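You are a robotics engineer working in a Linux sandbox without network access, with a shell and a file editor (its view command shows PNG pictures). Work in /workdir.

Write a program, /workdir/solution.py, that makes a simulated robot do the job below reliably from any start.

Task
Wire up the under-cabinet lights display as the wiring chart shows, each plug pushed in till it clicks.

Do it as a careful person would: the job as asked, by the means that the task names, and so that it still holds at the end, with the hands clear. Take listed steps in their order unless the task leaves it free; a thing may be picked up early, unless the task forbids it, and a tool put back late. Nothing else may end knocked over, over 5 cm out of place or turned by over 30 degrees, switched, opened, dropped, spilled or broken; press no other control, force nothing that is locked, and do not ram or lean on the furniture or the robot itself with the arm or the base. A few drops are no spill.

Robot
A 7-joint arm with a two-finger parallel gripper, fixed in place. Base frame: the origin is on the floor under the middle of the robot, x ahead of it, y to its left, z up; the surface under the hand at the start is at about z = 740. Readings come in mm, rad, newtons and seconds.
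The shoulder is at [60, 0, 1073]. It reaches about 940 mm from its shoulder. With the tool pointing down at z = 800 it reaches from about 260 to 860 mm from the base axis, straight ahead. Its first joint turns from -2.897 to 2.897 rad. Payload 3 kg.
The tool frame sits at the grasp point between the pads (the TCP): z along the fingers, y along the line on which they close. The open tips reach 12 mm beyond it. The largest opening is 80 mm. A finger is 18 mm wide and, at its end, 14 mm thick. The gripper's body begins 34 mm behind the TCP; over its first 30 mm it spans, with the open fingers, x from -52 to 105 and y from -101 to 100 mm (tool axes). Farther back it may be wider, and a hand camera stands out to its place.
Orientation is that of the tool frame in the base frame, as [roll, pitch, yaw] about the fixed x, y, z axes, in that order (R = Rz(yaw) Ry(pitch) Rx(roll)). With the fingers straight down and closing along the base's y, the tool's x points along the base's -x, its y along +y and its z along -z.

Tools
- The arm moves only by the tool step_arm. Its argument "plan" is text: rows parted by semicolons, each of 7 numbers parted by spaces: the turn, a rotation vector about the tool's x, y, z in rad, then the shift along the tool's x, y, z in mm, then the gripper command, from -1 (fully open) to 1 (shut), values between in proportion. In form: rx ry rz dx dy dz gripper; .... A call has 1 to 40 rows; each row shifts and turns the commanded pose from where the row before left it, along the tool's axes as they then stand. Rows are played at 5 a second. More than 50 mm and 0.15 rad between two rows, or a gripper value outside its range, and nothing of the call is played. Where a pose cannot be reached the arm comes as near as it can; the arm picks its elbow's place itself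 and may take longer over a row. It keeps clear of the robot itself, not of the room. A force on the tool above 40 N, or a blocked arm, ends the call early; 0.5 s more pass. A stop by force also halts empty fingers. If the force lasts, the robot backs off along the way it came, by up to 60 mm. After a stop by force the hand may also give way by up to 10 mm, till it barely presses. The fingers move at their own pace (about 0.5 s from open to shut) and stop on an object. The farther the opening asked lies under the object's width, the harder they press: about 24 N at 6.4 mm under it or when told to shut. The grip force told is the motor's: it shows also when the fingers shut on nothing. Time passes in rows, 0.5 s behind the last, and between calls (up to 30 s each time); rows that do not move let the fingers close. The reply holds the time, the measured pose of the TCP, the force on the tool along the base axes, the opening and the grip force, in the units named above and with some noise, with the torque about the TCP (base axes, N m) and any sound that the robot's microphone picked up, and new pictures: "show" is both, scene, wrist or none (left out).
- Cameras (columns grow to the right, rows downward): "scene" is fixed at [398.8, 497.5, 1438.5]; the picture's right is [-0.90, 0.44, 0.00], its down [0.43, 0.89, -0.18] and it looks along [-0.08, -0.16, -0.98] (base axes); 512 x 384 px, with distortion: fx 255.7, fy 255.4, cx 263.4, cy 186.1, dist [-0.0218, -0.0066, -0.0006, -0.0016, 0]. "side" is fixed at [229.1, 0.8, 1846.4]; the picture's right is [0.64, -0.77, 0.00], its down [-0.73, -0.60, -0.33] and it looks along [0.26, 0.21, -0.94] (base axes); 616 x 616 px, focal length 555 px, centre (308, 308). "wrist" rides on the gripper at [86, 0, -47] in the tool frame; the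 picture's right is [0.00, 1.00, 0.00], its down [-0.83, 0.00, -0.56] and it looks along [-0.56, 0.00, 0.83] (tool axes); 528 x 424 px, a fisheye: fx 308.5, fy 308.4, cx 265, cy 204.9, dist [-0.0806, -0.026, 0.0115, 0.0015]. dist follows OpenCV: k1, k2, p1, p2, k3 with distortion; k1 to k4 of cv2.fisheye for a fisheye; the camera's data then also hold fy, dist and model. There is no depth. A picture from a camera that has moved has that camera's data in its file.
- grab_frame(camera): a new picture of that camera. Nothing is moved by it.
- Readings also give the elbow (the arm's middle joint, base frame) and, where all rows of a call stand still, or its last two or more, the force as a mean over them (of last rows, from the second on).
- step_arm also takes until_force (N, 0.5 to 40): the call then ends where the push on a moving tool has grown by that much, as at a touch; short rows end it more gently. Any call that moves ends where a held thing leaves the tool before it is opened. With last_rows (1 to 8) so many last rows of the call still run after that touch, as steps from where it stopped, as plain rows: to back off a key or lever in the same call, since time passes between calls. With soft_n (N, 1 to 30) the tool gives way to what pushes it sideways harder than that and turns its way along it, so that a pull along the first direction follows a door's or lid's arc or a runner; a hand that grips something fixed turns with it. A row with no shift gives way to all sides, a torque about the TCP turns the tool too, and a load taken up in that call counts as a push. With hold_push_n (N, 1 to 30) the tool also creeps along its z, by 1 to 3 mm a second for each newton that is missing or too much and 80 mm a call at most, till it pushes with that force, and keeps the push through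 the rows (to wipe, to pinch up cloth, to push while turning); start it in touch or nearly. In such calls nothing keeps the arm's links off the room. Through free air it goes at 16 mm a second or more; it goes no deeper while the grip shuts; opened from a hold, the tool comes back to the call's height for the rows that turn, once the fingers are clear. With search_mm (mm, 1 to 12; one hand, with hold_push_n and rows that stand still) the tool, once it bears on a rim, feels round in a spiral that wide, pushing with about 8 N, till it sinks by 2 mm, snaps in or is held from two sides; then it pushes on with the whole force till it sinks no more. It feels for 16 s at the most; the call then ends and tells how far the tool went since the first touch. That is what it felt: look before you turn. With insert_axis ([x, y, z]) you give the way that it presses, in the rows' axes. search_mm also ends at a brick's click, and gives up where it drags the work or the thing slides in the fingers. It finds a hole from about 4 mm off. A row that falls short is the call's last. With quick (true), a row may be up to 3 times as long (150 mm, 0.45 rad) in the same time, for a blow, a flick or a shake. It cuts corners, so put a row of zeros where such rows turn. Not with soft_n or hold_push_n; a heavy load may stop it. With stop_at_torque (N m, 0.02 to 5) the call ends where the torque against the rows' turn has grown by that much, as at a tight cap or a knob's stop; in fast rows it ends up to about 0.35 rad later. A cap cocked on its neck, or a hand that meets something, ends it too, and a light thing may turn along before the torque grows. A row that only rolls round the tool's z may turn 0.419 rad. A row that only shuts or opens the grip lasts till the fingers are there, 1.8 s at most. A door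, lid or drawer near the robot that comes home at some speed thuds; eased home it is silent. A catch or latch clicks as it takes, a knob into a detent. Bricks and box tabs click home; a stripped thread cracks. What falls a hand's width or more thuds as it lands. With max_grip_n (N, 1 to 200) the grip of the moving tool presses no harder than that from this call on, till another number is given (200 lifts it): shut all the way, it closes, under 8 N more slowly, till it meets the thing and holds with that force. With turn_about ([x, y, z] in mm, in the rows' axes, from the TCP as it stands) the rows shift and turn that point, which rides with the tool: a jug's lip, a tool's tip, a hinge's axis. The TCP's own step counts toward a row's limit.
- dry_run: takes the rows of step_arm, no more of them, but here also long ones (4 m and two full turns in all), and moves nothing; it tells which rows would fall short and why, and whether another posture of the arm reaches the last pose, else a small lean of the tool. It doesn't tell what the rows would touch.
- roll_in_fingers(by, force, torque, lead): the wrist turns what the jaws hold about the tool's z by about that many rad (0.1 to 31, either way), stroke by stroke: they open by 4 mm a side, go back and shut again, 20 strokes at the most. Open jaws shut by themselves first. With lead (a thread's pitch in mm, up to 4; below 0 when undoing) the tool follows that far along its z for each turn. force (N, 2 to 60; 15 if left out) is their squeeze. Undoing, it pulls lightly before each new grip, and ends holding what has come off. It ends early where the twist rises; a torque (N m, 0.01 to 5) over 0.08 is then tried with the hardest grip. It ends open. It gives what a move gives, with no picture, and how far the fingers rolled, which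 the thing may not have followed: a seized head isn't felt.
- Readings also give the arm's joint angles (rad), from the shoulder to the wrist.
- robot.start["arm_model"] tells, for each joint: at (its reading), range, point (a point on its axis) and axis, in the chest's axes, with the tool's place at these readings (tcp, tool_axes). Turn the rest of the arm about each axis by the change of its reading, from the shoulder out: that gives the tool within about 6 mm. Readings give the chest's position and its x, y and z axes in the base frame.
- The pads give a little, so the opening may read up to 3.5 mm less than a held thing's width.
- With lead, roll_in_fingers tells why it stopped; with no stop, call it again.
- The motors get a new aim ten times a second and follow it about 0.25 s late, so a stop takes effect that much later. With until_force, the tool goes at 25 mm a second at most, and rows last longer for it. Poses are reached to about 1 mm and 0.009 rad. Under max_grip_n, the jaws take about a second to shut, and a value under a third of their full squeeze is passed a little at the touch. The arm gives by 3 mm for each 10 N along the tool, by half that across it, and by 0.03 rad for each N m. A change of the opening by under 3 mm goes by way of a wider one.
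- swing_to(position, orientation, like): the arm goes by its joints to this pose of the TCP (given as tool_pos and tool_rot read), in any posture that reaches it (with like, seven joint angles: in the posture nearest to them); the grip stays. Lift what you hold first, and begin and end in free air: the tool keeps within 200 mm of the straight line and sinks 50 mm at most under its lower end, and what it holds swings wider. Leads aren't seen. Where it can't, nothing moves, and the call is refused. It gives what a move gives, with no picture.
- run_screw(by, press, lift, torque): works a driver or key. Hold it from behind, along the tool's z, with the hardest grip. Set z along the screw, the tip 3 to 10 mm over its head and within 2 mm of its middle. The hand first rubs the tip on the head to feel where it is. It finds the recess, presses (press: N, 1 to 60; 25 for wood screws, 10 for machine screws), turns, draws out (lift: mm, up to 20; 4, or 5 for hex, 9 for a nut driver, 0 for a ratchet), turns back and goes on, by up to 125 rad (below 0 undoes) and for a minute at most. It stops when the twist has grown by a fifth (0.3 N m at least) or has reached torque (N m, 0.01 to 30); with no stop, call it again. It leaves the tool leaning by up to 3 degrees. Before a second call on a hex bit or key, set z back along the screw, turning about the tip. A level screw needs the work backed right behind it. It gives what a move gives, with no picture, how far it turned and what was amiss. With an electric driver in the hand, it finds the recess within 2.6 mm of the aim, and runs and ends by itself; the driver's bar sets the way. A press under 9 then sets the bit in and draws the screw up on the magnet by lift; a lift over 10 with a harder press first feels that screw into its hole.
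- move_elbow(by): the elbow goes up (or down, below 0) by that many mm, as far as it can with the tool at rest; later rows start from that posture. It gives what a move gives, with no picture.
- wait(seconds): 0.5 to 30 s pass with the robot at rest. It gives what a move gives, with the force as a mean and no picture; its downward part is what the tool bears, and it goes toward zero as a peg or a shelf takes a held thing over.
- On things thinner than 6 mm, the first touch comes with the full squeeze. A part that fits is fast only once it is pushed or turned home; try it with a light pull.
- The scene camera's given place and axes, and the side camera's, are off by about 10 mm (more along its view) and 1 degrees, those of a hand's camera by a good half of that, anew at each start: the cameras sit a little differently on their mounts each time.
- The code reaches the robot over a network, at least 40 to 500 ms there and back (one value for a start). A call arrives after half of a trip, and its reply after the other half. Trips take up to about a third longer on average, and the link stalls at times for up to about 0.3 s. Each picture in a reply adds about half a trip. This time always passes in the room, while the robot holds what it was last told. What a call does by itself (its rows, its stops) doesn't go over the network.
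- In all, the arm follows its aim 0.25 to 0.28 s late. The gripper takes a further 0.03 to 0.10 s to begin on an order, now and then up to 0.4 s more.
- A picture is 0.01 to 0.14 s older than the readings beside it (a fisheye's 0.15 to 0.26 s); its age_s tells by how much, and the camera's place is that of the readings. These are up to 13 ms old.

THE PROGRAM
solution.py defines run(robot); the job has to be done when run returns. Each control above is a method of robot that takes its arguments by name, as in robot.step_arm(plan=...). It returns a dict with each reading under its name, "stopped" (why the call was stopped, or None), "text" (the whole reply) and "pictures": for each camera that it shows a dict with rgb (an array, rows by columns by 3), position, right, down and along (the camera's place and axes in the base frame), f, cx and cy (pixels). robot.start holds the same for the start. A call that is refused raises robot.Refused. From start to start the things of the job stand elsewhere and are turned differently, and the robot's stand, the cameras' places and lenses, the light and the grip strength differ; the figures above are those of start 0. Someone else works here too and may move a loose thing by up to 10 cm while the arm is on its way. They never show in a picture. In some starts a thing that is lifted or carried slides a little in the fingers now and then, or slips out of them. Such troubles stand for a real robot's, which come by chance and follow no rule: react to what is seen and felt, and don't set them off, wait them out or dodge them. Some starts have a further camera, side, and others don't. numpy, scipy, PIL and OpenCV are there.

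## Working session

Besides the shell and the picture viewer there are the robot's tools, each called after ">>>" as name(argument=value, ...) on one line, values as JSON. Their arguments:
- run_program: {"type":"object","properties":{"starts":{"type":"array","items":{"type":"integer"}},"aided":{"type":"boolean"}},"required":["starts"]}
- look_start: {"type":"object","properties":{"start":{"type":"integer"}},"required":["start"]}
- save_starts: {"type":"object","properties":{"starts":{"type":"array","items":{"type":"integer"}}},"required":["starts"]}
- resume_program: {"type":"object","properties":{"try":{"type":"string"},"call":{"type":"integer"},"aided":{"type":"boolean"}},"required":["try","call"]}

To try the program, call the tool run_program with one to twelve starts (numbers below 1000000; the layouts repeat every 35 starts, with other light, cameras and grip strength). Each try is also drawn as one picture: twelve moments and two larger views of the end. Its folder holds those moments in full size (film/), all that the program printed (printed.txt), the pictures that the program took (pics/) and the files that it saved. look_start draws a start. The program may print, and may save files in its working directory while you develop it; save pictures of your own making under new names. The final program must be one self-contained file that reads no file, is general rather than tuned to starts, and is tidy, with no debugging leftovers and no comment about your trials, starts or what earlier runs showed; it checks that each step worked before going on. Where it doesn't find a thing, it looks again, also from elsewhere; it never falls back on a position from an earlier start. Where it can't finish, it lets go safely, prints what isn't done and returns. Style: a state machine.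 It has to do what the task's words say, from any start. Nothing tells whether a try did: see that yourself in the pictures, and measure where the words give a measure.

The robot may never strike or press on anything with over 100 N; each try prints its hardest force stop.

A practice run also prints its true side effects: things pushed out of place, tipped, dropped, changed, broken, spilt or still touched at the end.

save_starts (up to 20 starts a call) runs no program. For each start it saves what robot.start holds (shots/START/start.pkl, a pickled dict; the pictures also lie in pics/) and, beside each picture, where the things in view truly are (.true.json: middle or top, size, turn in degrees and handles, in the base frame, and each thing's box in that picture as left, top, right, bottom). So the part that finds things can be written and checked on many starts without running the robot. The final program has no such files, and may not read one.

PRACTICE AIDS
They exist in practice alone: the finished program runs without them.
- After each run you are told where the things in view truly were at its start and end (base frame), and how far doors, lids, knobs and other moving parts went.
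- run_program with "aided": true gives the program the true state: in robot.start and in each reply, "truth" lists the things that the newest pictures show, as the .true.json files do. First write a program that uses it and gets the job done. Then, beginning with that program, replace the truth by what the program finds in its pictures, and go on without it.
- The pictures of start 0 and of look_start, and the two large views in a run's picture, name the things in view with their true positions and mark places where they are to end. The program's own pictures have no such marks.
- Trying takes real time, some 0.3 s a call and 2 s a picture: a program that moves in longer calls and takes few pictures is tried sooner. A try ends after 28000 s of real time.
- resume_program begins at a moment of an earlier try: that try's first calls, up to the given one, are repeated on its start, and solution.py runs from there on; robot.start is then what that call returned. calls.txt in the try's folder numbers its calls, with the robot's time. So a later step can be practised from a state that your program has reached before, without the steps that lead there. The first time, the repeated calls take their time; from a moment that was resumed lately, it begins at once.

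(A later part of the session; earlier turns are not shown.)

```bash
cd /workdir && cat src/a_head.py src/b_display.py src/c_chart.py
```

```text
"""Wires the under-cabinet lights display as its wiring chart shows.

Lengths are in mm, angles in rad, forces in N. The display's frame has its origin on the table under
the first socket, x along the row of sockets, y into the display's face and z up.
"""
import itertools
from collections import Counter
from dataclasses import dataclass
from enum import Enum, auto
from functools import cached_property

import cv2
import numpy as np
from scipy import ndimage
from scipy.optimize import least_squares
from scipy.spatial.transform import Rotation

UP = np.array([0.0, 0.0, 1.0])
TABLE_Z = 740.0
FACING = np.pi / 2      # the heading into the display's face

# The display: sockets, and housings as (from x, to x, dark).
SOCKET_X = np.array([0.0, 64, 114, 168, 213, 258, 303, 364, 430, 496])
SOCKET_Z = 44.0
SOCKET_RING = 7.0
HOUSINGS = [(-35, 35, True), (41, 137, False), (143, 328, True),
            (334, 394, False), (400, 460, False), (466, 526, False)]
DISPLAY_DEPTH, HOUSING_TOP, LIGHT_TOP = 54.0, 78.0, 93.0
DISPLAY_MID = 245.0
DISPLAY_BOXES = [((-35, 0, 0), (330, DISPLAY_DEPTH, 80)), ((330, 0, 0), (526, DISPLAY_DEPTH, LIGHT_TOP)),
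                 ((-39, -5, 0), (530, 59, 14)), ((-57, 17, 0), (548, 37, 6))]

# The chart: a leaning board, with its frame's origin in the middle of its lower edge.
CHART_HALF_WIDTH, CHART_DEPTH, CHART_TOP = 210.0, 193.0, 265.0
CHART_SLOPE = np.array([0.0, np.sin(0.52), np.cos(0.52)])
CHART_ROWS = [237.0, 193.0, 149.0, 105.0, 61.0]

# A plug: its frame is in the middle of the body, with x toward the metal tip.
PLUG_HALF = np.array([14.0, 6.5, 6.5])
PLUG_TIP = 24.0
CABLE_RADIUS = 2.0
HUES = {"red": 0.0, "yellow": 48.0, "green": 138.0, "blue": 222.0}
COLOURS = ["black", *HUES]


# ---------------------------------------------------------------- geometry

def unit(v):
    return v / np.linalg.norm(v, axis=-1, keepdims=True)


def wrap(angle):
    return (angle + np.pi) % (2 * np.pi) - np.pi


def level(heading):
    return np.stack([np.cos(heading), np.sin(heading), np.zeros_like(heading, float)], -1)


def turn(vector):
    return Rotation.from_rotvec(vector).as_matrix()


def grid(origin, a, b, along_a, along_b):
    """Points of a plane as an array of rows (along b) by columns (along a)."""
    s, t = np.meshgrid(along_a, along_b)
    return np.asarray(origin, float) + s[..., None] * np.asarray(a) + t[..., None] * np.asarray(b)


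class Pose:
    """A rigid frame: place p and axes R (as columns)."""

    def __init__(self, p=(0, 0, 0), R=None):
        self.p = np.array(p, float)
        self.R = np.eye(3) if R is None else R

    @staticmethod
    def flat(x, y, z, yaw):
        return Pose((x, y, z), turn(UP * yaw))

    @property
    def yaw(self):
        return np.arctan2(self.R[1, 0], self.R[0, 0])

    def out(self, points):
        return np.asarray(points, float) @ self.R.T + self.p

    def into(self, points):
        return (np.asarray(points, float) - self.p) @ self.R

    def inverse(self):
        return Pose(-self.p @ self.R, self.R.T)

    def shifted(self, by):
        return Pose(self.p + by, self.R)

    def at_height(self, z):
        return Pose((*self.p[:2], z), self.R)

    def turned(self, angle, about):
        """Turned about the upright line through a point."""
        return Pose(about, turn(UP * angle)) * self.shifted(-about)

    def __mul__(self, other):
        return Pose(self.out(other.p), self.R @ other.R)


def box_distance(points, low, high):
    """Distance from an axis-aligned box; below zero inside it."""
    beyond = np.maximum(np.subtract(low, points), np.subtract(points, high))
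    return np.linalg.norm(np.maximum(beyond, 0), axis=-1) + np.minimum(beyond.max(-1), 0)


def behind_box(eye, points, low, high):
    """Which points an axis-aligned box hides from the eye."""
    ray = points - eye + 1e-9
    a, b = (np.subtract(low, eye)) / ray, (np.subtract(high, eye)) / ray
    enter, leave = np.minimum(a, b).max(-1), np.maximum(a, b).min(-1)
    return (enter < leave) & (enter < 1) & (leave > 0)


def hand(p, heading, tilt=0.0, roll=0.0):
    """A tool pose with the fingers down and the camera looking toward the heading.

    A tilt above zero swings the fingertips toward the heading.
    """
    ahead = level(heading)
    z = ahead * np.sin(tilt) - UP * np.cos(tilt)
    x = -ahead * np.cos(tilt) - UP * np.sin(tilt)
    return Pose(p, turn(ahead * roll) @ np.column_stack([x, np.cross(z, x), z]))


def heading_of(tool):
    return np.arctan2(-tool.R[0, 1], tool.R[1, 1])


def apart(a, b):
    """Distance of points as seen from above."""
    return np.linalg.norm(np.asarray(a)[..., :2] - np.asarray(b)[..., :2], axis=-1)


# ---------------------------------------------------------------- pictures

class View:
    """A picture with its lens and the camera's pose."""

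    def __init__(self, picture, frame=None, mount=None, tool=None, width=80.0):
        self.picture = picture
        self.tool, self.width = tool, width
        self.rgb = np.asarray(picture["rgb"], np.float32)
        axes = np.column_stack([picture["right"], picture["down"], picture["along"]])
        self.given = Pose(picture["position"], Rotation.from_matrix(axes).as_matrix())
        self.focal = np.array([picture["f"], picture.get("fy", picture["f"])])
        self.centre = np.array([picture["cx"], picture["cy"]])
        self.fisheye = picture.get("model") == "fisheye"
        self.dist = np.array(picture.get("dist", np.zeros(5)), float)
        self.place(frame or Pose(), mount or Pose())

    def place(self, frame, mount):
        """Expresses the camera in a frame, with a correction for how it sits on its mount."""
        self.pose = frame.inverse() * self.given * mount

    def project(self, points):
        q = self.pose.into(points)
        k = self.dist
        if self.fisheye:
            r = np.hypot(q[..., 0], q[..., 1]) + 1e-9
            t = np.arctan2(r, q[..., 2])
            t2 = np.minimum(t * t, 2.0)
            xy = q[..., :2] * (t * (1 + t2 * (k[0] + t2 * (k[1] + t2 * (k[2] + t2 * k[3])))) / r)[..., None]
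        else:
            a, b = (q[..., i] / np.maximum(q[..., 2], 1e-3) for i in (0, 1))
            r2 = np.minimum(a * a + b * b, 3.0)
            g = 1 + r2 * (k[0] + r2 * (k[1] + r2 * k[4]))
            xy = np.stack([a * g, b * g], -1)
        return xy * self.focal + self.centre

    def inside(self, pixels):
        height, width = self.rgb.shape[:2]
        ok = ((pixels >= 1) & (pixels <= (width - 2, height - 2))).all(-1)
        if self.fisheye:
            ok &= np.linalg.norm(pixels - self.centre, axis=-1) < 0.88 * self.focal[0]
        return ok

    def sample(self, points, image=None):
        """The picture's values at a 2-D array of points, and which of them are in view."""
        pixels = np.clip(self.project(points), -1e4, 1e4).astype(np.float32)
        values = cv2.remap(self.rgb if image is None else image, pixels[..., 0], pixels[..., 1],
                           cv2.INTER_LINEAR, borderMode=cv2.BORDER_REPLICATE)
        return values, self.inside(pixels)

    def behind_hand(self, points):
        """Which points the fingers or the gripper's body hide."""
        eye, points = self.tool.into(self.pose.p), self.tool.into(points)
        hidden = behind_box(eye, points, (-60, -110, -110), (26, 110, -31))
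        for side in (np.array([1, 1, 1]), np.array([1, -1, 1])):
            gap = self.width / 2
            hidden |= behind_box(eye * side, points * side, (-10, gap - 1.2, -9), (10, gap + 15.5, 13.2))
            hidden |= behind_box(eye * side, points * side, (-12, gap + 2, -35), (12, gap + 29, -3))
        return hidden

    @cached_property
    def paint(self):
        """For each lead colour, an image of how much of each pixel has that colour (0 to 1)."""
        rgb = cv2.GaussianBlur(self.rgb, (0, 0), 0.6) + 4
        value = rgb.max(-1)
        plain = (rgb.min(-1) > 0.72 * value) & (value > 0.7 * np.median(value))
        white = np.median(rgb[plain] / value[plain, None], axis=0) if plain.any() else np.ones(3)
        hue, saturation, value = cv2.split(cv2.cvtColor((rgb / white).astype(np.float32), cv2.COLOR_RGB2HSV))
        size = int(np.clip(26 * self.focal[0] / max(self.pose.p[2], 1), 15, 91)) | 1
        ground = cv2.blur(cv2.morphologyEx(value, cv2.MORPH_CLOSE, np.ones((size, size))), (size, size))
        vivid = np.clip((saturation - 0.2) / 0.26, 0, 1)
        paint = {colour: vivid * np.clip((26 - abs((hue - mid + 180) % 360 - 180)) / 6, 0, 1)
                 for colour, mid in HUES.items()}
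        paint["yellow"] *= np.clip((saturation - 0.28) / 0.2, 0, 1) * np.clip((value / ground - 0.3) / 0.1, 0, 1)
        paint["black"] = np.clip((0.6 - value / ground) / 0.24, 0, 1) * np.clip((0.42 - saturation) / 0.12, 0, 1)
        return {colour: image.astype(np.float32) for colour, image in paint.items()}


# ---------------------------------------------------------------- finding the display

def display_from_above(view):
    """Rough pose of the display in the base frame, by the light and dark tops of its housings.

    Returns the match (1 at best) and the pose.
    """
    cell = 6.0
    xs, ys = np.arange(-300, 1200, cell), np.arange(-1000, 1100, cell)
    rgb, seen = view.sample(grid((0, 0, TABLE_Z + HOUSING_TOP), (1, 0, 0), (0, 1, 0), xs, ys),
                            cv2.GaussianBlur(view.rgb, (0, 0), 1.0))
    shade = np.log(rgb.mean(-1) + 15)
    probes = [(x, y, -1) for x in (-18, 0, 18, 160, 185, 210, 235, 260, 285, 310) for y in (13, 41)]
    probes += [(89, 27, -0.7)] * 3 + [(x, y, 1) for x in (55, 123) for y in (13, 41)]
    probes += [(x, y, 1) for x in SOCKET_X[7:] for y in (21, 33)]
    probes += [(x, y, 0.8) for x in (0, 170, 235, 300, 430) for y in (-85, 125)]
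    probes = np.array(probes, float)
    want = unit(probes[:, 2] - probes[:, 2].mean()).astype(np.float32)
    gx, gy = np.meshgrid(xs, ys)
    near = (np.hypot(gx, gy) > 300) & (np.hypot(gx, gy) < 850) & (gx > 0) & seen
    best = (-1.0, Pose())
    for yaw in np.radians(np.arange(-200, 20, 2.0)):
        rows, cols = np.nonzero(near & (abs(wrap(np.arctan2(gy, gx) - yaw - np.pi / 2)) < 0.9))
        if not len(rows):
            continue
        steps = np.rint((probes[:, :2] - (DISPLAY_MID, 0)) @ turn(UP * yaw)[:2, :2].T / cell).astype(int)
        at = (np.clip(rows[:, None] + steps[:, 1], 0, len(ys) - 1),
              np.clip(cols[:, None] + steps[:, 0], 0, len(xs) - 1))
        values = shade[at]
        values = (values - values.mean(1, keepdims=True)) * seen[at]
        score = values @ want / np.sqrt((values ** 2).sum(1) + 0.5)
        i = score.argmax()
        if score[i] > best[0]:
            best = (score[i], Pose.flat(xs[cols[i]], ys[rows[i]], TABLE_Z, yaw) * Pose((-DISPLAY_MID, 0, 0)))
    return best


def ring_match(gray, cell):
    """Per pixel, how well a light ring (+1) or a dark ring (-1) of a socket's size is centred there."""
    half = int(np.ceil((SOCKET_RING + 2.2) / cell))
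    radius = np.hypot(*np.mgrid[-half:half + 1, -half:half + 1]) * cell
    band = (abs(radius - SOCKET_RING) < 2.2).astype(np.float64)
    ring = np.exp(-(radius - SOCKET_RING) ** 2 / 1.5) * band
    ring -= band * ring.sum() / band.sum()
    gray = gray.astype(np.float64)
    spread = cv2.filter2D(gray * gray, -1, band) - cv2.filter2D(gray, -1, band) ** 2 / band.sum()
    return cv2.filter2D(gray, -1, ring / np.linalg.norm(ring)) / np.sqrt(np.maximum(spread, 0) + 9 * band.sum())


def ring_sign(socket):
    return next(1 if dark else -1 for x0, x1, dark in HOUSINGS if x0 < SOCKET_X[socket] < x1)


def socket_point(socket):
    return np.array([SOCKET_X[socket], 0.0, SOCKET_Z])


def display_from_front(view, rough):
    """Improves a rough pose of the display by its row of socket rings. Returns the match and the pose."""
    cell = 0.5
    xs, zs = np.arange(-60, 560, cell), np.arange(-10, 100, cell)
    rgb, seen = view.sample(rough.out(grid((0, 0, 0), (1, 0, 0), UP, xs, zs)))
    match = ring_match(rgb.mean(-1), cell) * seen
    peaks = {sign: ndimage.gaussian_filter(ndimage.maximum_filter(np.maximum(sign * match, 0) ** 2, 7), 1.5)
             for sign in (1, -1)}
    eye = rough.into(view.pose.p)
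    dx, dy, dyaw = np.meshgrid(np.arange(-36, 37, 1.0), np.arange(-45, 46, 1.5),
                               np.radians(np.arange(-7, 7.1, 0.5)))
    best = (-1.0, rough)
    for dz in np.arange(-9, 10, 3.0):
        score = np.zeros(dx.shape)
        for socket, x in enumerate(SOCKET_X - DISPLAY_MID):
            scale = eye[1] / (eye[1] - dy - x * np.sin(dyaw))
            col = (eye[0] + (DISPLAY_MID + dx + x * np.cos(dyaw) - eye[0]) * scale - xs[0]) / cell
            row = (eye[2] + (SOCKET_Z + dz - eye[2]) * scale - zs[0]) / cell
            score += ndimage.map_coordinates(peaks[ring_sign(socket)], [row, col], order=0)
        i = np.unravel_index(score.argmax(), score.shape)
        if score[i] > best[0]:
            best = (score[i], rough * Pose.flat(DISPLAY_MID + dx[i], dy[i], dz, dyaw[i]) * Pose((-DISPLAY_MID, 0, 0)))
    return best


def spot_socket(view, display, socket, reach):
    """Where a socket's ring shows on the display's face, if within reach of its expected place."""
    sight = display.out(socket_point(socket)) - view.pose.p
    if np.linalg.norm(sight) > 260 or unit(sight) @ display.R[:, 1] < 0.5:
        return None
    cell = 0.25
    span = np.arange(-reach - 10, reach + 10.01, cell)
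    points = display.out(grid(socket_point(socket), (1, 0, 0), UP, span, span))
    rgb, seen = view.sample(points)
    match = ring_sign(socket) * ring_match(rgb.mean(-1), cell) * seen
    match *= np.hypot(*np.meshgrid(span, span)) < reach
    if match.max() < 0.6:
        return None
    weight = np.maximum(match - 0.85 * match.max(), 0)
    return np.tensordot(weight, points, 2) / weight.sum()


def fit_display_and_mount(sightings, display):
    """Fits the display's pose and the hand camera's seat on its mount to (view, socket, pixel) sightings.

    Returns both, and the median error in pixels.
    """
    def unpack(x):
        return (Pose.flat(display.p[0] + x[0], display.p[1] + x[1], TABLE_Z + x[2], display.yaw + x[3] / 200),
                Pose(x[4:7], turn(x[7:10] / 200)))

    def errors(x):
        pose, mount = unpack(x)
        for view in {view for view, _, _ in sightings}:
            view.place(Pose(), mount)
        off = [view.project(pose.out(socket_point(socket))) - pixel for view, socket, pixel in sightings]
        return np.concatenate(off + [x[2:3] / 10, x[4:7] / 15, x[7:10] / 7])

    fit = least_squares(errors, np.zeros(10), loss="soft_l1", f_scale=0.5)
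    return (*unpack(fit.x), np.median(abs(fit.fun[:-7])))


# ---------------------------------------------------------------- reading the chart

def chart_points(xs, slopes):
    return grid((0, 0, 0), (1, 0, 0), CHART_SLOPE, xs, slopes)


def find_chart(view):
    """The chart's pose, by the lead drawn in each of its rows. Returns the match (1 at best) and the pose."""
    pale = cv2.GaussianBlur(view.rgb.min(-1), (0, 0), 1.0) + 10
    ink = np.clip(1.6 * (1 - pale / cv2.morphologyEx(pale, cv2.MORPH_CLOSE, np.ones((25, 25)))), 0, 1)
    drawn = np.vstack([chart_points([-55, -30, -10, 10, 30, 55], CHART_ROWS).reshape(-1, 3),
                       chart_points([-62, -48, 48, 62], np.add.outer(CHART_ROWS, [-4, 4]).ravel()).reshape(-1, 3)])
    blank = np.vstack([chart_points([-55, -30, 0, 30, 55], np.add(CHART_ROWS, -11)).reshape(-1, 3),
                       chart_points([-55, 55], np.add(CHART_ROWS, 12)).reshape(-1, 3),
                       chart_points([-39, 39], np.add(CHART_ROWS, -6)).reshape(-1, 3)])
    probes = np.vstack([drawn, blank])
    weights = np.r_[np.full(len(drawn), 1 / len(drawn)), np.full(len(blank), -1 / len(blank))]
    best = np.array([DISPLAY_MID, 230.0, 0.0])
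    for spans, steps, blur in (((220, 170, 0.5), (8, 6, 0.05), 2.0), ((14, 10, 0.07), (1, 1, 0.01), 0.5)):
        xs, ys, yaws = (mid + np.arange(-span, span + 1e-6, step) for mid, span, step in zip(best, spans, steps))
        places = grid((0, 0, 0), (1, 0, 0), (0, 1, 0), xs, ys).reshape(-1, 1, 3)
        soft = cv2.GaussianBlur(ink, (0, 0), blur)
        scores = np.array([np.multiply(*view.sample(places + probes @ turn(UP * yaw).T, soft)) @ weights
                           for yaw in yaws])
        i, j = np.unravel_index(scores.argmax(), scores.shape)
        best = np.array([*places[j, 0, :2], yaws[i]])
    return scores.max(), Pose.flat(best[0], best[1], 0, best[2])


def word_shape(view, points):
    """The dark word on a patch, cut to its outline and scaled to a common size, as a unit vector."""
    gray = cv2.GaussianBlur(view.sample(points)[0].mean(-1), (0, 0), 0.8)
    ink = 1 - gray / np.maximum(cv2.morphologyEx(gray, cv2.MORPH_CLOSE, np.ones((41, 41))), 1)
    rows = np.nonzero(ink.mean(1) > (ink.mean(1).max() + ink.mean(1).min()) / 2)[0]
    profile = np.percentile(ink, 90, axis=0)
    cols = np.nonzero(profile > 0.45 * profile.max())[0]
    if len(rows) < 2 or len(cols) < 2:
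        return np.zeros(16 * 80)
    word = cv2.resize(ink[rows[0]:rows[-1] + 1, cols[0]:cols[-1] + 1], (80, 16), interpolation=cv2.INTER_AREA)
    word = cv2.GaussianBlur(word, (0, 0), 1.3)
    return unit((word - word.mean()).ravel())


def best_pairing(scores):
    """The column for each row that gives the highest total, and its lead over the next best pairing."""
    ranked = sorted(((sum(scores[row][col] for row, col in enumerate(order)), order)
                     for order in itertools.permutations(range(len(scores)))), reverse=True)
    return ranked[0][1], ranked[0][0] - ranked[1][0]


def light_label(views, socket):
    """The word on a light, from the nearest view that shows all of it."""
    points = grid((SOCKET_X[socket], 0, 0), (1, 0, 0), UP, np.arange(-27, 27, 0.25), np.arange(74.5, 56, -0.25))

    def drawback(view):
        hidden = view.behind_hand(points) | ~view.inside(view.project(points))
        return np.linalg.norm(view.pose.p - points.mean((0, 1))) + 3000 * hidden.mean()

    return word_shape(min(views, key=drawback), points)


def wiring_on_chart(view, chart, front_views):
    """The two sockets for each colour, or nothing if the reading is in doubt.

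    The rows run from the power supply over the dimmer to the splitter's outputs A, B and C. The word
    that ends each of the last three is compared with the labels on the lights.
    """
    icons = chart.out(chart_points([-59, -55, -51, -25, 0, 25, 51, 55, 59], CHART_ROWS))
    colours, colour_lead = best_pairing(np.transpose([view.sample(icons, view.paint[c])[0].mean(1) for c in COLOURS]))
    words = [word_shape(view, chart.out(chart_points(np.arange(72, 186, 0.5), row + np.arange(17.5, -3, -0.5))))
             for row in CHART_ROWS[2:]]
    labels = [light_label(front_views, socket) for socket in (7, 8, 9)]
    lights, word_lead = best_pairing(np.array(words) @ np.array(labels).T)
    if colour_lead < 0.4 or word_lead < 0.3:
        return {}
    pairs = [(0, 1), (2, 3)] + [(4 + row, 7 + light) for row, light in enumerate(lights)]
    return {COLOURS[colour]: pair for colour, pair in zip(colours, pairs)}
```

```bash
cd /workdir && cat src/d_plugs.py src/e_arm.py
```

```text
# ---------------------------------------------------------------- what stands in the way

def box_shell(low, high, spacing=8.0):
    """Points on the faces of an axis-aligned box."""
    axes = [np.linspace(a, b, int(np.ceil((b - a) / spacing)) + 1) for a, b in zip(low, high)]
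    points = np.stack(np.meshgrid(*axes), -1).reshape(-1, 3)
    return points[box_distance(points, low, high) > -1e-6]


def hand_shell():
    """Points on the gripper's body, its camera and the wrist, in the tool's frame."""
    body = box_shell((-20, -102, -100), (20, 102, -34))
    body[:, 0] *= 1 + (-34 - body[:, 2]) / 120
    wrist = [(radius * np.cos(a), radius * np.sin(a), z) for a in np.arange(0, 6.28, 0.3)
             for z, radius in ((-110, 55), (-140, 60), (-175, 70), (-210, 75), (-250, 75), (-290, 70), (-290, 25))]
    return np.vstack([body, box_shell((-52, -24, -90), (-28, 24, -49)), box_shell((72, -18, -85), (108, 18, -40)),
                      box_shell((-32, -95, -135), (32, 0, -100), 16), wrist])


HAND_SHELL = hand_shell()
FINGER_SHELL = np.vstack([box_shell((-9, 0, -8), (9, 14, 12), 5), box_shell((-11, 8, -34), (11, 27, -14))])


class Room:
    """The display, the plugs in it, the chart and the fixed cameras, in the display's frame."""

    CAMERA_RADIUS = 30.0

    def __init__(self, cameras):
        self.cameras = cameras
        self.chart = Pose((DISPLAY_MID, DISPLAY_DEPTH + 20, 0))     # until it is seen: as near as it could stand
        self.filled = set()

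    def boxes(self):
        return DISPLAY_BOXES + [((SOCKET_X[s] - 8, -38, SOCKET_Z - 8), (SOCKET_X[s] + 8, 0, SOCKET_Z + 7))
                                for s in self.filled]

    def distance(self, points):
        q = self.chart.into(points)
        chart = np.maximum(box_distance(q, (-CHART_HALF_WIDTH, 0, 0), (CHART_HALF_WIDTH, CHART_DEPTH, CHART_TOP)),
                           q @ np.cross((1, 0, 0), CHART_SLOPE))
        return np.min([box_distance(points, *box) for box in self.boxes()] + [chart - 8]
                      + [np.linalg.norm(points - camera, axis=-1) - self.CAMERA_RADIUS for camera in self.cameras], 0)

    def clearance(self, tool, opening):
        """The hand's least distance from all of these."""
        finger = FINGER_SHELL + (0, opening / 2, 0)
        points = tool.out(np.vstack([HAND_SHELL, finger, finger * (1, -1, 1)]))
        rough = self.distance(points[::7]).min()
        return rough if rough > 45 else self.distance(points).min()

    def ceiling(self, tool):
        """How high the hand may go at a place and still pass under the fixed cameras."""
        wrist = tool.out((0, 0, -250))
        return min(camera[2] - 345 + 2 * max(0.0, apart(wrist, camera) - 140) for camera in self.cameras)

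    def hidden(self, view, points):
        """Which points the hand, the display or the chart hide in a view."""
        eye = view.pose.p
        hidden = view.behind_hand(points)
        for low, high in self.boxes():
            hidden |= behind_box(eye, points, np.subtract(low, 1.5), np.add(high, 1.5))
        normal = np.cross((1, 0, 0), CHART_SLOPE)
        board = self.chart * Pose((0, 0, 0), np.column_stack([(1, 0, 0), CHART_SLOPE, normal]))
        return hidden | behind_box(board.into(eye), board.into(points), (-CHART_HALF_WIDTH - 3, 0, -6),
                                   (CHART_HALF_WIDTH + 3, CHART_TOP / CHART_SLOPE[2] + 3, 2))


# ---------------------------------------------------------------- finding plugs and cables

def round_section(x, radius):
    angles = np.arange(12) * np.pi / 6
    return np.column_stack([np.full(12, x), radius * np.cos(angles), radius * np.sin(angles)])


PLUG_PARTS = [      # convex parts that have the lead's colour: body, sleeve and the start of the cable
    np.array([(PLUG_HALF - 1.3 * (1 - keep)) * signs
              for keep in np.eye(3) for signs in itertools.product((-1, 1), repeat=3)]),
    np.vstack([round_section(-13, 4.6), round_section(-24, 3.0)]),
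    np.vstack([round_section(-23, CABLE_RADIUS), round_section(-32, CABLE_RADIUS)])]



def plug_pose(x, y, z, yaw, pitch=0.0):
    return Pose((x, y, z), turn(UP * yaw) @ turn((0, -pitch, 0)))


def seated_pose(socket, out=0.0):
    return plug_pose(SOCKET_X[socket], -PLUG_HALF[0] - out, SOCKET_Z, FACING)


def outline_distance(corners, pixels):
    """Signed distance of pixels from the convex outline of projected corners."""
    hull = corners[cv2.convexHull(corners.astype(np.float32), returnPoints=False)[:, 0]]
    edges = np.roll(hull, -1, 0) - hull + 1e-12
    normals = unit(edges[:, ::-1] * (1, -1))
    return (pixels @ normals.T - (hull * normals).sum(1)).max(1)


class Outline:
    """The pixels around a plug in one view, to compare with the plug's outline in trial poses."""

    def __init__(self, view, colour, plug, margin=5.0):
        self.view = view
        toward = unit(plug.p - view.pose.p)
        across = unit(np.cross(toward, plug.R[:, 0]))
        span = np.arange(-40, 40.1, 0.7)
        points = grid(plug.p, across, np.cross(toward, across), span, span)
        paint, usable = view.sample(points, view.paint[colour])
        other = sum(view.sample(points, view.paint[c])[0] for c in HUES if c != colour)
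        usable &= ~view.behind_hand(points) & (ndimage.maximum_filter(other, 3) < 0.5)
        if colour == "black":
            for box in DISPLAY_BOXES[:2]:
                usable &= ~behind_box(view.pose.p, 3 * points - 2 * view.pose.p, *box)
        self.pixels = view.project(points).reshape(-1, 2)
        self.scale = view.focal[0] / np.linalg.norm(plug.p - view.pose.p)
        near = self.distances(plug)[:2].min(0) < margin * self.scale
        chosen = near & usable.ravel()
        self.visible = chosen.sum() / max(near.sum(), 1)
        self.pixels, self.paint = self.pixels[chosen], paint.ravel()[chosen]

    def distances(self, plug):
        return np.array([outline_distance(self.view.project(plug.out(part)), self.pixels) for part in PLUG_PARTS])

    def cover(self, plug, softness=0.0):
        return 0.5 - 0.5 * np.tanh(self.distances(plug).min(0) / (1.0 + softness * self.scale))

    def overlap(self, plug):
        """Shared over joint area of the outline and the paint."""
        cover = self.cover(plug)
        return np.minimum(cover, self.paint).sum() / (np.maximum(cover, self.paint).sum() + 1e-6)


def fit_plug(view, colour, guess):
    """Fits a plug that lies on the table to its outline. Returns the overlap and the pose."""
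    x = np.array([*guess.p[:2], PLUG_HALF[2], guess.yaw, 0.0])
    for margin, softness in ((7.0, 1.2), (4.0, 0.0)):
        outline = Outline(view, colour, plug_pose(*x), margin)
        if outline.visible < 0.45:
            return 0.0, guess

        def errors(trial):
            off = outline.cover(plug_pose(*trial), softness) - outline.paint
            return np.r_[off, 4 * (trial[2] - PLUG_HALF[2]), 120 * trial[4]]

        x = least_squares(errors, x, x_scale=(1, 1, 1, 0.05, 0.05), max_nfev=12, ftol=1e-3).x
    return outline.overlap(plug_pose(*x)), plug_pose(*x)


def standing_out(view, colour, socket):
    """How far the plug in a socket stands out from its seat, or None if there is no such plug."""
    outline = Outline(view, colour, seated_pose(socket, 3.0), margin=6.0)
    overlap, out = max((outline.overlap(seated_pose(socket, out).shifted((side, 0, 0))), out)
                       for out in np.arange(-2, 10.1, 0.5) for side in (-1, 0, 1))
    return out if overlap > 0.62 else None


class TopView:
    """A view redrawn as a map of the table, with the paint of each colour."""

    CELL = 1.5
    HEIGHT = 5.0

    def __init__(self, view, room):
        self.view = view
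        reach = 1.2 * view.pose.p[2]
        self.xs, self.ys = (np.arange(mid - reach, mid + reach, self.CELL) for mid in view.pose.p[:2])
        self.points = grid((0, 0, self.HEIGHT), (1, 0, 0), (0, 1, 0), self.xs, self.ys)
        rgb, seen = view.sample(self.points)
        seen &= apart(self.points, view.pose.p) < reach
        self.hidden = np.zeros_like(seen)
        self.hidden[seen] = room.hidden(view, self.points[seen])
        seen &= ~self.hidden
        light = ndimage.grey_closing(rgb.min(-1) * seen, int(32 / self.CELL))
        self.table = (seen & (light > 0.38 * np.percentile(light[seen], 80))).astype(np.float32)
        self.paint = {colour: view.sample(self.points, image)[0] * self.table for colour, image in view.paint.items()}
        coloured = sum(self.paint[colour] for colour in HUES) > 0.5
        shadow = ndimage.distance_transform_edt(~ndimage.binary_opening(coloured, np.ones((5, 5)))) < 13 / self.CELL
        shadow |= ndimage.binary_dilation(coloured, iterations=3)
        shadow &= ~ndimage.binary_dilation(self.bulk(self.paint["black"]) > 0.62, iterations=3)
        self.lines = dict(self.paint, black=self.paint["black"] * ~shadow)

    def lookup(self, image, points):
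        return ndimage.map_coordinates(image, [(points[..., 1] - self.ys[0]) / self.CELL,
                                               (points[..., 0] - self.xs[0]) / self.CELL], order=1)

    def others(self, colour):
        """The paint of all other leads."""
        return np.max([image for c, image in self.lines.items() if c != colour], axis=0)

    def from_plugs(self, but):
        """A map of the distance from the bodies of all plugs but one."""
        bodies = np.any([ndimage.binary_opening(image > 0.5, np.ones((6, 6))) for image in self.lines.values()], 0)
        bodies &= box_distance(but.into(self.points), (-24, -9, -9), (17, 9, 9)) > 2
        bodies[0, 0] = True
        return ndimage.distance_transform_edt(~bodies) * self.CELL

    def bulk(self, paint):
        """Above 0.5 on a plug's body, below it on a cable."""
        return ndimage.gaussian_filter(paint, 5.0 / self.CELL)

    def plugs(self, colour, least_overlap):
        """Plugs of a colour that lie on the table, the best fit first."""
        paint = self.paint[colour]
        bulk = self.bulk(paint)
        peaks = (bulk > 0.48) & (bulk == ndimage.maximum_filter(bulk, int(15 / self.CELL)))
        inner = [(x, y, 0) for x in (-11, -5, 5, 11) for y in (-3, 3)] + [(-19, 0, 0), (-23, 0, 0), (-28, 0, 0)]
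        outer = [(21, 0, 0), (26, 0, 0)] + [(x, y, 0) for x in (-8, 8) for y in (-12, 12)]
        weights = np.r_[np.ones(len(inner)), -np.ones(len(outer))]
        yaws = np.arange(0, 2 * np.pi, 0.13)
        turned = np.array([np.array(inner + outer) @ turn(UP * yaw).T for yaw in yaws])
        fits = []
        for place in self.points[peaks][np.argsort(-bulk[peaks])[:6]]:
            yaw = yaws[(self.lookup(paint, place + turned) @ weights).argmax()]
            fits += [fit_plug(self.view, colour, plug_pose(*place, yaw + flip)) for flip in (0, np.pi)]
        found = []
        for overlap, plug in sorted(fits, key=lambda fit: -fit[0]):
            if overlap > least_overlap and all(apart(plug.p, better.p) > 12 for better in found):
                if len(self.cable(colour, plug)) >= 3:
                    found.append(plug)
        return found

    def cable(self, colour, plug, step=5.0):
        """Frames along the cable behind a plug, each with its x toward the plug."""
        paint = ndimage.gaussian_filter(self.paint[colour], 0.7)
        point, heading, frames = plug.out((-PLUG_TIP, 0, 0)), plug.yaw, []
        bends = np.linspace(-0.45, 0.45, 19)
        for _ in range(int(260 / step)):
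            ahead = point - level(heading + bends)[:, None] * np.array([3.0, 6, 9, 12, 15])[:, None]
            score = self.lookup(paint, ahead) @ (0.25, 0.25, 0.2, 0.15, 0.15) - 0.2 * abs(bends)
            if score.max() < 0.12:
                break
            heading = heading + bends[score.argmax()]
            point = point - step * level(heading)
            frames.append(Pose.flat(*point[:2], CABLE_RADIUS, heading))
        return frames

    def lying_on(self, colour, plugs):
        """The colours of the leads that cross over the cable behind some plugs."""
        frames = [frame for plug in plugs for frame in self.cable(colour, plug)[:-2]]
        points = np.array([frame.out((x, 0, 0)) for frame in frames for x in (0, 1.7, 3.3)]).reshape(-1, 3)
        gaps = points[self.lookup(ndimage.maximum_filter(self.paint[colour], 2), points) < 0.6]
        return {c for c in COLOURS if c != colour and (self.lookup(self.paint[c], gaps) > 0.5).any()}

    def loose_end(self, colour):
        """Where the cable goes out of sight, as the pose of a plug there; None if no cable is seen."""
        labels, count = ndimage.label(ndimage.binary_dilation(self.lines[colour] > 0.5, iterations=2))
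        sizes = ndimage.sum(self.lines[colour] > 0.5, labels, np.arange(1, count + 1))
        if not count or sizes.max() < 60:
            return None
        points = self.points[np.isin(labels, 1 + np.flatnonzero(sizes >= 60)) & (self.lines[colour] > 0.5)]
        end = points[apart(points, points.mean(0)).argmax()]
        near = points[apart(points, end) < 20]
        ahead = np.linalg.svd(near - near.mean(0), full_matrices=False)[2][0]
        ahead *= np.sign(ahead @ (end - near.mean(0))) or 1
        return plug_pose(*(near.mean(0) + PLUG_TIP * ahead)[:2], PLUG_HALF[2], np.arctan2(ahead[1], ahead[0]))


# ---------------------------------------------------------------- the arm

SHOULDER = np.array([60.0, 0.0, 1073.0])
WRIST_LENGTH, WRIST_OFFSET = 207.0, 88.0
SPAN_EASY, SPAN_LIMITS = (250.0, 670.0), (205.0, 708.0)     # from the shoulder to the wrist
TWIST_EASY, TWIST_LIMITS = (-1.9, 3.0), (-2.5, 3.35)        # the hand's heading less the arm's bearing
TWIST_ALOFT = (-1.3, 2.6)
TRAVEL_Z = 125.0
OPEN = 80.0
LOOSE_GRIP, FULL_GRIP = 6.0, 200.0


class Trouble(Exception):
    """A step did not work out; the state machine decides what follows."""


def excess(value, easy, limits):
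    """0 within the easy range, 1 at the limits."""
    return max(0.0, (easy[0] - value) / (easy[0] - limits[0]), (value - easy[1]) / (limits[1] - easy[1]))


class Arm:
    """The robot's controls, with poses expressed in a frame of choice."""

    def __init__(self, robot):
        self.robot = robot
        self.frame = Pose()
        self.mount = Pose()
        self.opening = OPEN
        self.clicked = False
        self.read(robot.start)
        self.aim = self.pose

    def read(self, reply):
        measured = Pose(reply["tool_pos"], Rotation.from_euler("xyz", reply["tool_rot"]).as_matrix())
        self.pose = self.frame.inverse() * measured
        self.width = reply["gripper_width"]
        self.joints = np.array(reply["joint angles"])
        self.clicked |= any(sound in str(reply.get("heard")) for sound in ("snap", "click"))

    def use_frame(self, frame):
        change = frame.inverse() * self.frame
        self.frame, self.pose, self.aim = frame, change * self.pose, change * self.aim

    def look(self, camera="wrist"):
        picture = self.robot.grab_frame(camera=camera)["pictures"][camera]
        return View(picture, self.frame, self.mount if camera == "wrist" else None, self.pose, self.width)

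    @property
    def spread(self):
        """How far apart the fingers are, or are about to be."""
        return max(self.opening, self.width)

    # What the arm can reach.

    @property
    def shoulder(self):
        return self.frame.into(SHOULDER)

    def bearing(self, point):
        d = np.asarray(point) - self.shoulder
        return np.arctan2(d[1], d[0])

    def twist(self, pose):
        mid = np.mean(TWIST_LIMITS)
        return wrap(heading_of(pose) - self.bearing(pose.p) - mid) + mid

    def span(self, pose):
        wrist = pose.out((0, 0, -WRIST_LENGTH))
        return np.hypot(apart(wrist, self.shoulder) - WRIST_OFFSET, wrist[2] - self.shoulder[2])

    def strain(self, pose):
        """0 for a pose in easy reach, above 1 for one out of reach."""
        return np.hypot(excess(self.span(pose), SPAN_EASY, SPAN_LIMITS),
                        excess(self.twist(pose), TWIST_EASY, TWIST_LIMITS))

    def eased(self, pose):
        """The pose, leaning about the TCP as far as is needed to keep the wrist in easy reach."""
        span = self.span(pose)
        lean = np.clip((np.clip(span, *SPAN_EASY) - span) / WRIST_LENGTH, -0.4, 0.45)
        return Pose(pose.p, turn(level(self.bearing(pose.p) + np.pi / 2) * lean) @ pose.R)

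    def reaches(self, poses):
        stride = -(-len(poses) // 39)
        try:
            return not self.robot.dry_run(plan=self.plan(poses[::-1][::stride][::-1])).get("would fall short")
        except self.robot.Refused:
            return False

    # Moving.

    def between(self, start, end, step=35.0, swing=0.13):
        """Poses along a straight line; the hand turns the way round that the wrist's range allows."""
        spin = self.twist(end) - self.twist(start) + wrap(self.bearing(end.p) - self.bearing(start.p))
        lean = Rotation.from_matrix(start.R.T @ turn(-UP * spin) @ end.R).as_rotvec()
        count = int(max(1, np.ceil(np.linalg.norm(end.p - start.p) / step),
                        np.ceil((abs(spin) + np.linalg.norm(lean)) / swing)))
        return [Pose(start.p + (end.p - start.p) * s, turn(UP * spin * s) @ start.R @ turn(lean * s))
                for s in np.arange(1, count + 1) / count]

    def route(self, stops, start=None, step=35.0, swing=0.13):
        """Evenly paced poses, one a row, through the stops."""
        poses = [start or self.aim]
        for stop in stops:
            poses += self.between(poses[-1], stop, step, swing)
        return poses[1:]

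    def plan(self, poses):
        rows, last = [], self.aim
        for pose in poses:
            step = last.inverse() * pose
            rows.append([*Rotation.from_matrix(step.R).as_rotvec(), *step.p, 1 - 2 * self.opening / OPEN])
            last = pose
        return "; ".join(" ".join(f"{value:.5f}" for value in row) for row in rows)

    def play(self, poses, **options):
        """Goes through the poses, one a row. Tells whether the stop that the options ask for ended it."""
        for first in range(0, len(poses), 40):
            part = poses[first:first + 40]
            reply = self.robot.step_arm(plan=self.plan(part), **options)
            self.read(reply)
            short = "out of reach" in reply["text"]
            self.aim = self.pose if reply["stopped"] or short or "hold_push_n" in options else part[-1]
            if reply["stopped"]:
                if not options:
                    raise Trouble(reply["stopped"])
                return True
            if short and not options:
                if np.linalg.norm(self.pose.p - part[-1].p) > 30:
                    raise Trouble("the arm fell short of its aim")
                rest = poses[first + 40:]
                return self.play(self.route(rest)) if rest else False
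        return False

    def move(self, *stops, rest=0, **pace):
        poses = self.route(stops, **pace)
        self.play(poses + poses[-1:] * rest)

    def feel(self, by, force, step=4.0):
        """Shifts the hand until it meets a force. Tells whether it met one."""
        return self.play(self.route([self.aim.shifted(by)], step=step), until_force=force)

    def search(self, direction, force, width):
        """Pushes in a direction and feels round for a hole."""
        self.play([self.aim] * 3, hold_push_n=force, search_mm=width, insert_axis=(direction @ self.aim.R).tolist())

    def sink_to(self, z):
        """Lowers the hand, slowly at the end, until it is there or touches. Tells whether it touched."""
        return any(self.feel((z + above - self.pose.p[2]) * UP, 3.0, step)
                   for above, step in ((4.0, 4.0), (0.6, 1.2), (0.0, 0.8)) if self.pose.p[2] > z + above + 0.4)

    def settle(self, pose, within):
        """Corrects the aim until the measured pose is the wanted one."""
        for _ in range(3):
            error = pose.p - self.pose.p
            if np.linalg.norm(error) < within and np.allclose(pose.R, self.aim.R, atol=0.01):
                return
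            self.move(Pose(self.aim.p + (0.8 if np.linalg.norm(error) < 3 else 1.0) * error, pose.R), step=10)
        if np.linalg.norm(pose.p - self.pose.p) > 2.5 or not np.allclose(pose.R, self.pose.R, atol=0.05):
            raise Trouble("the arm fell short of its aim")

    def open_to(self, opening):
        self.opening = opening
        self.play([self.aim])

    def squeeze(self, force):
        self.play([self.aim] * 3, max_grip_n=force)

    def is_contorted(self):
        _, lean, upper_roll, _, lower_roll, _, _ = self.joints
        return abs(upper_roll) > 1.3 or abs(lean * np.sin(upper_roll)) > 0.6 or abs(lower_roll) > 1.7

    def straighten(self, pose):
        """Swings to a pose nearby in the plain posture, with the elbow up."""
        base = self.frame * pose
        plain = [wrap(self.bearing(pose.p) + self.frame.yaw), 0.0, 0.0, 2.4, 0.0, 0.7, -self.twist(pose)]
        try:
            self.read(self.robot.swing_to(position=base.p.tolist(), like=[float(angle) for angle in plain],
                                          orientation=Rotation.from_matrix(base.R).as_euler("xyz").tolist()))
            self.aim = self.pose
        except self.robot.Refused as refusal:
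            print(f"The arm keeps its posture: {refusal}")
```

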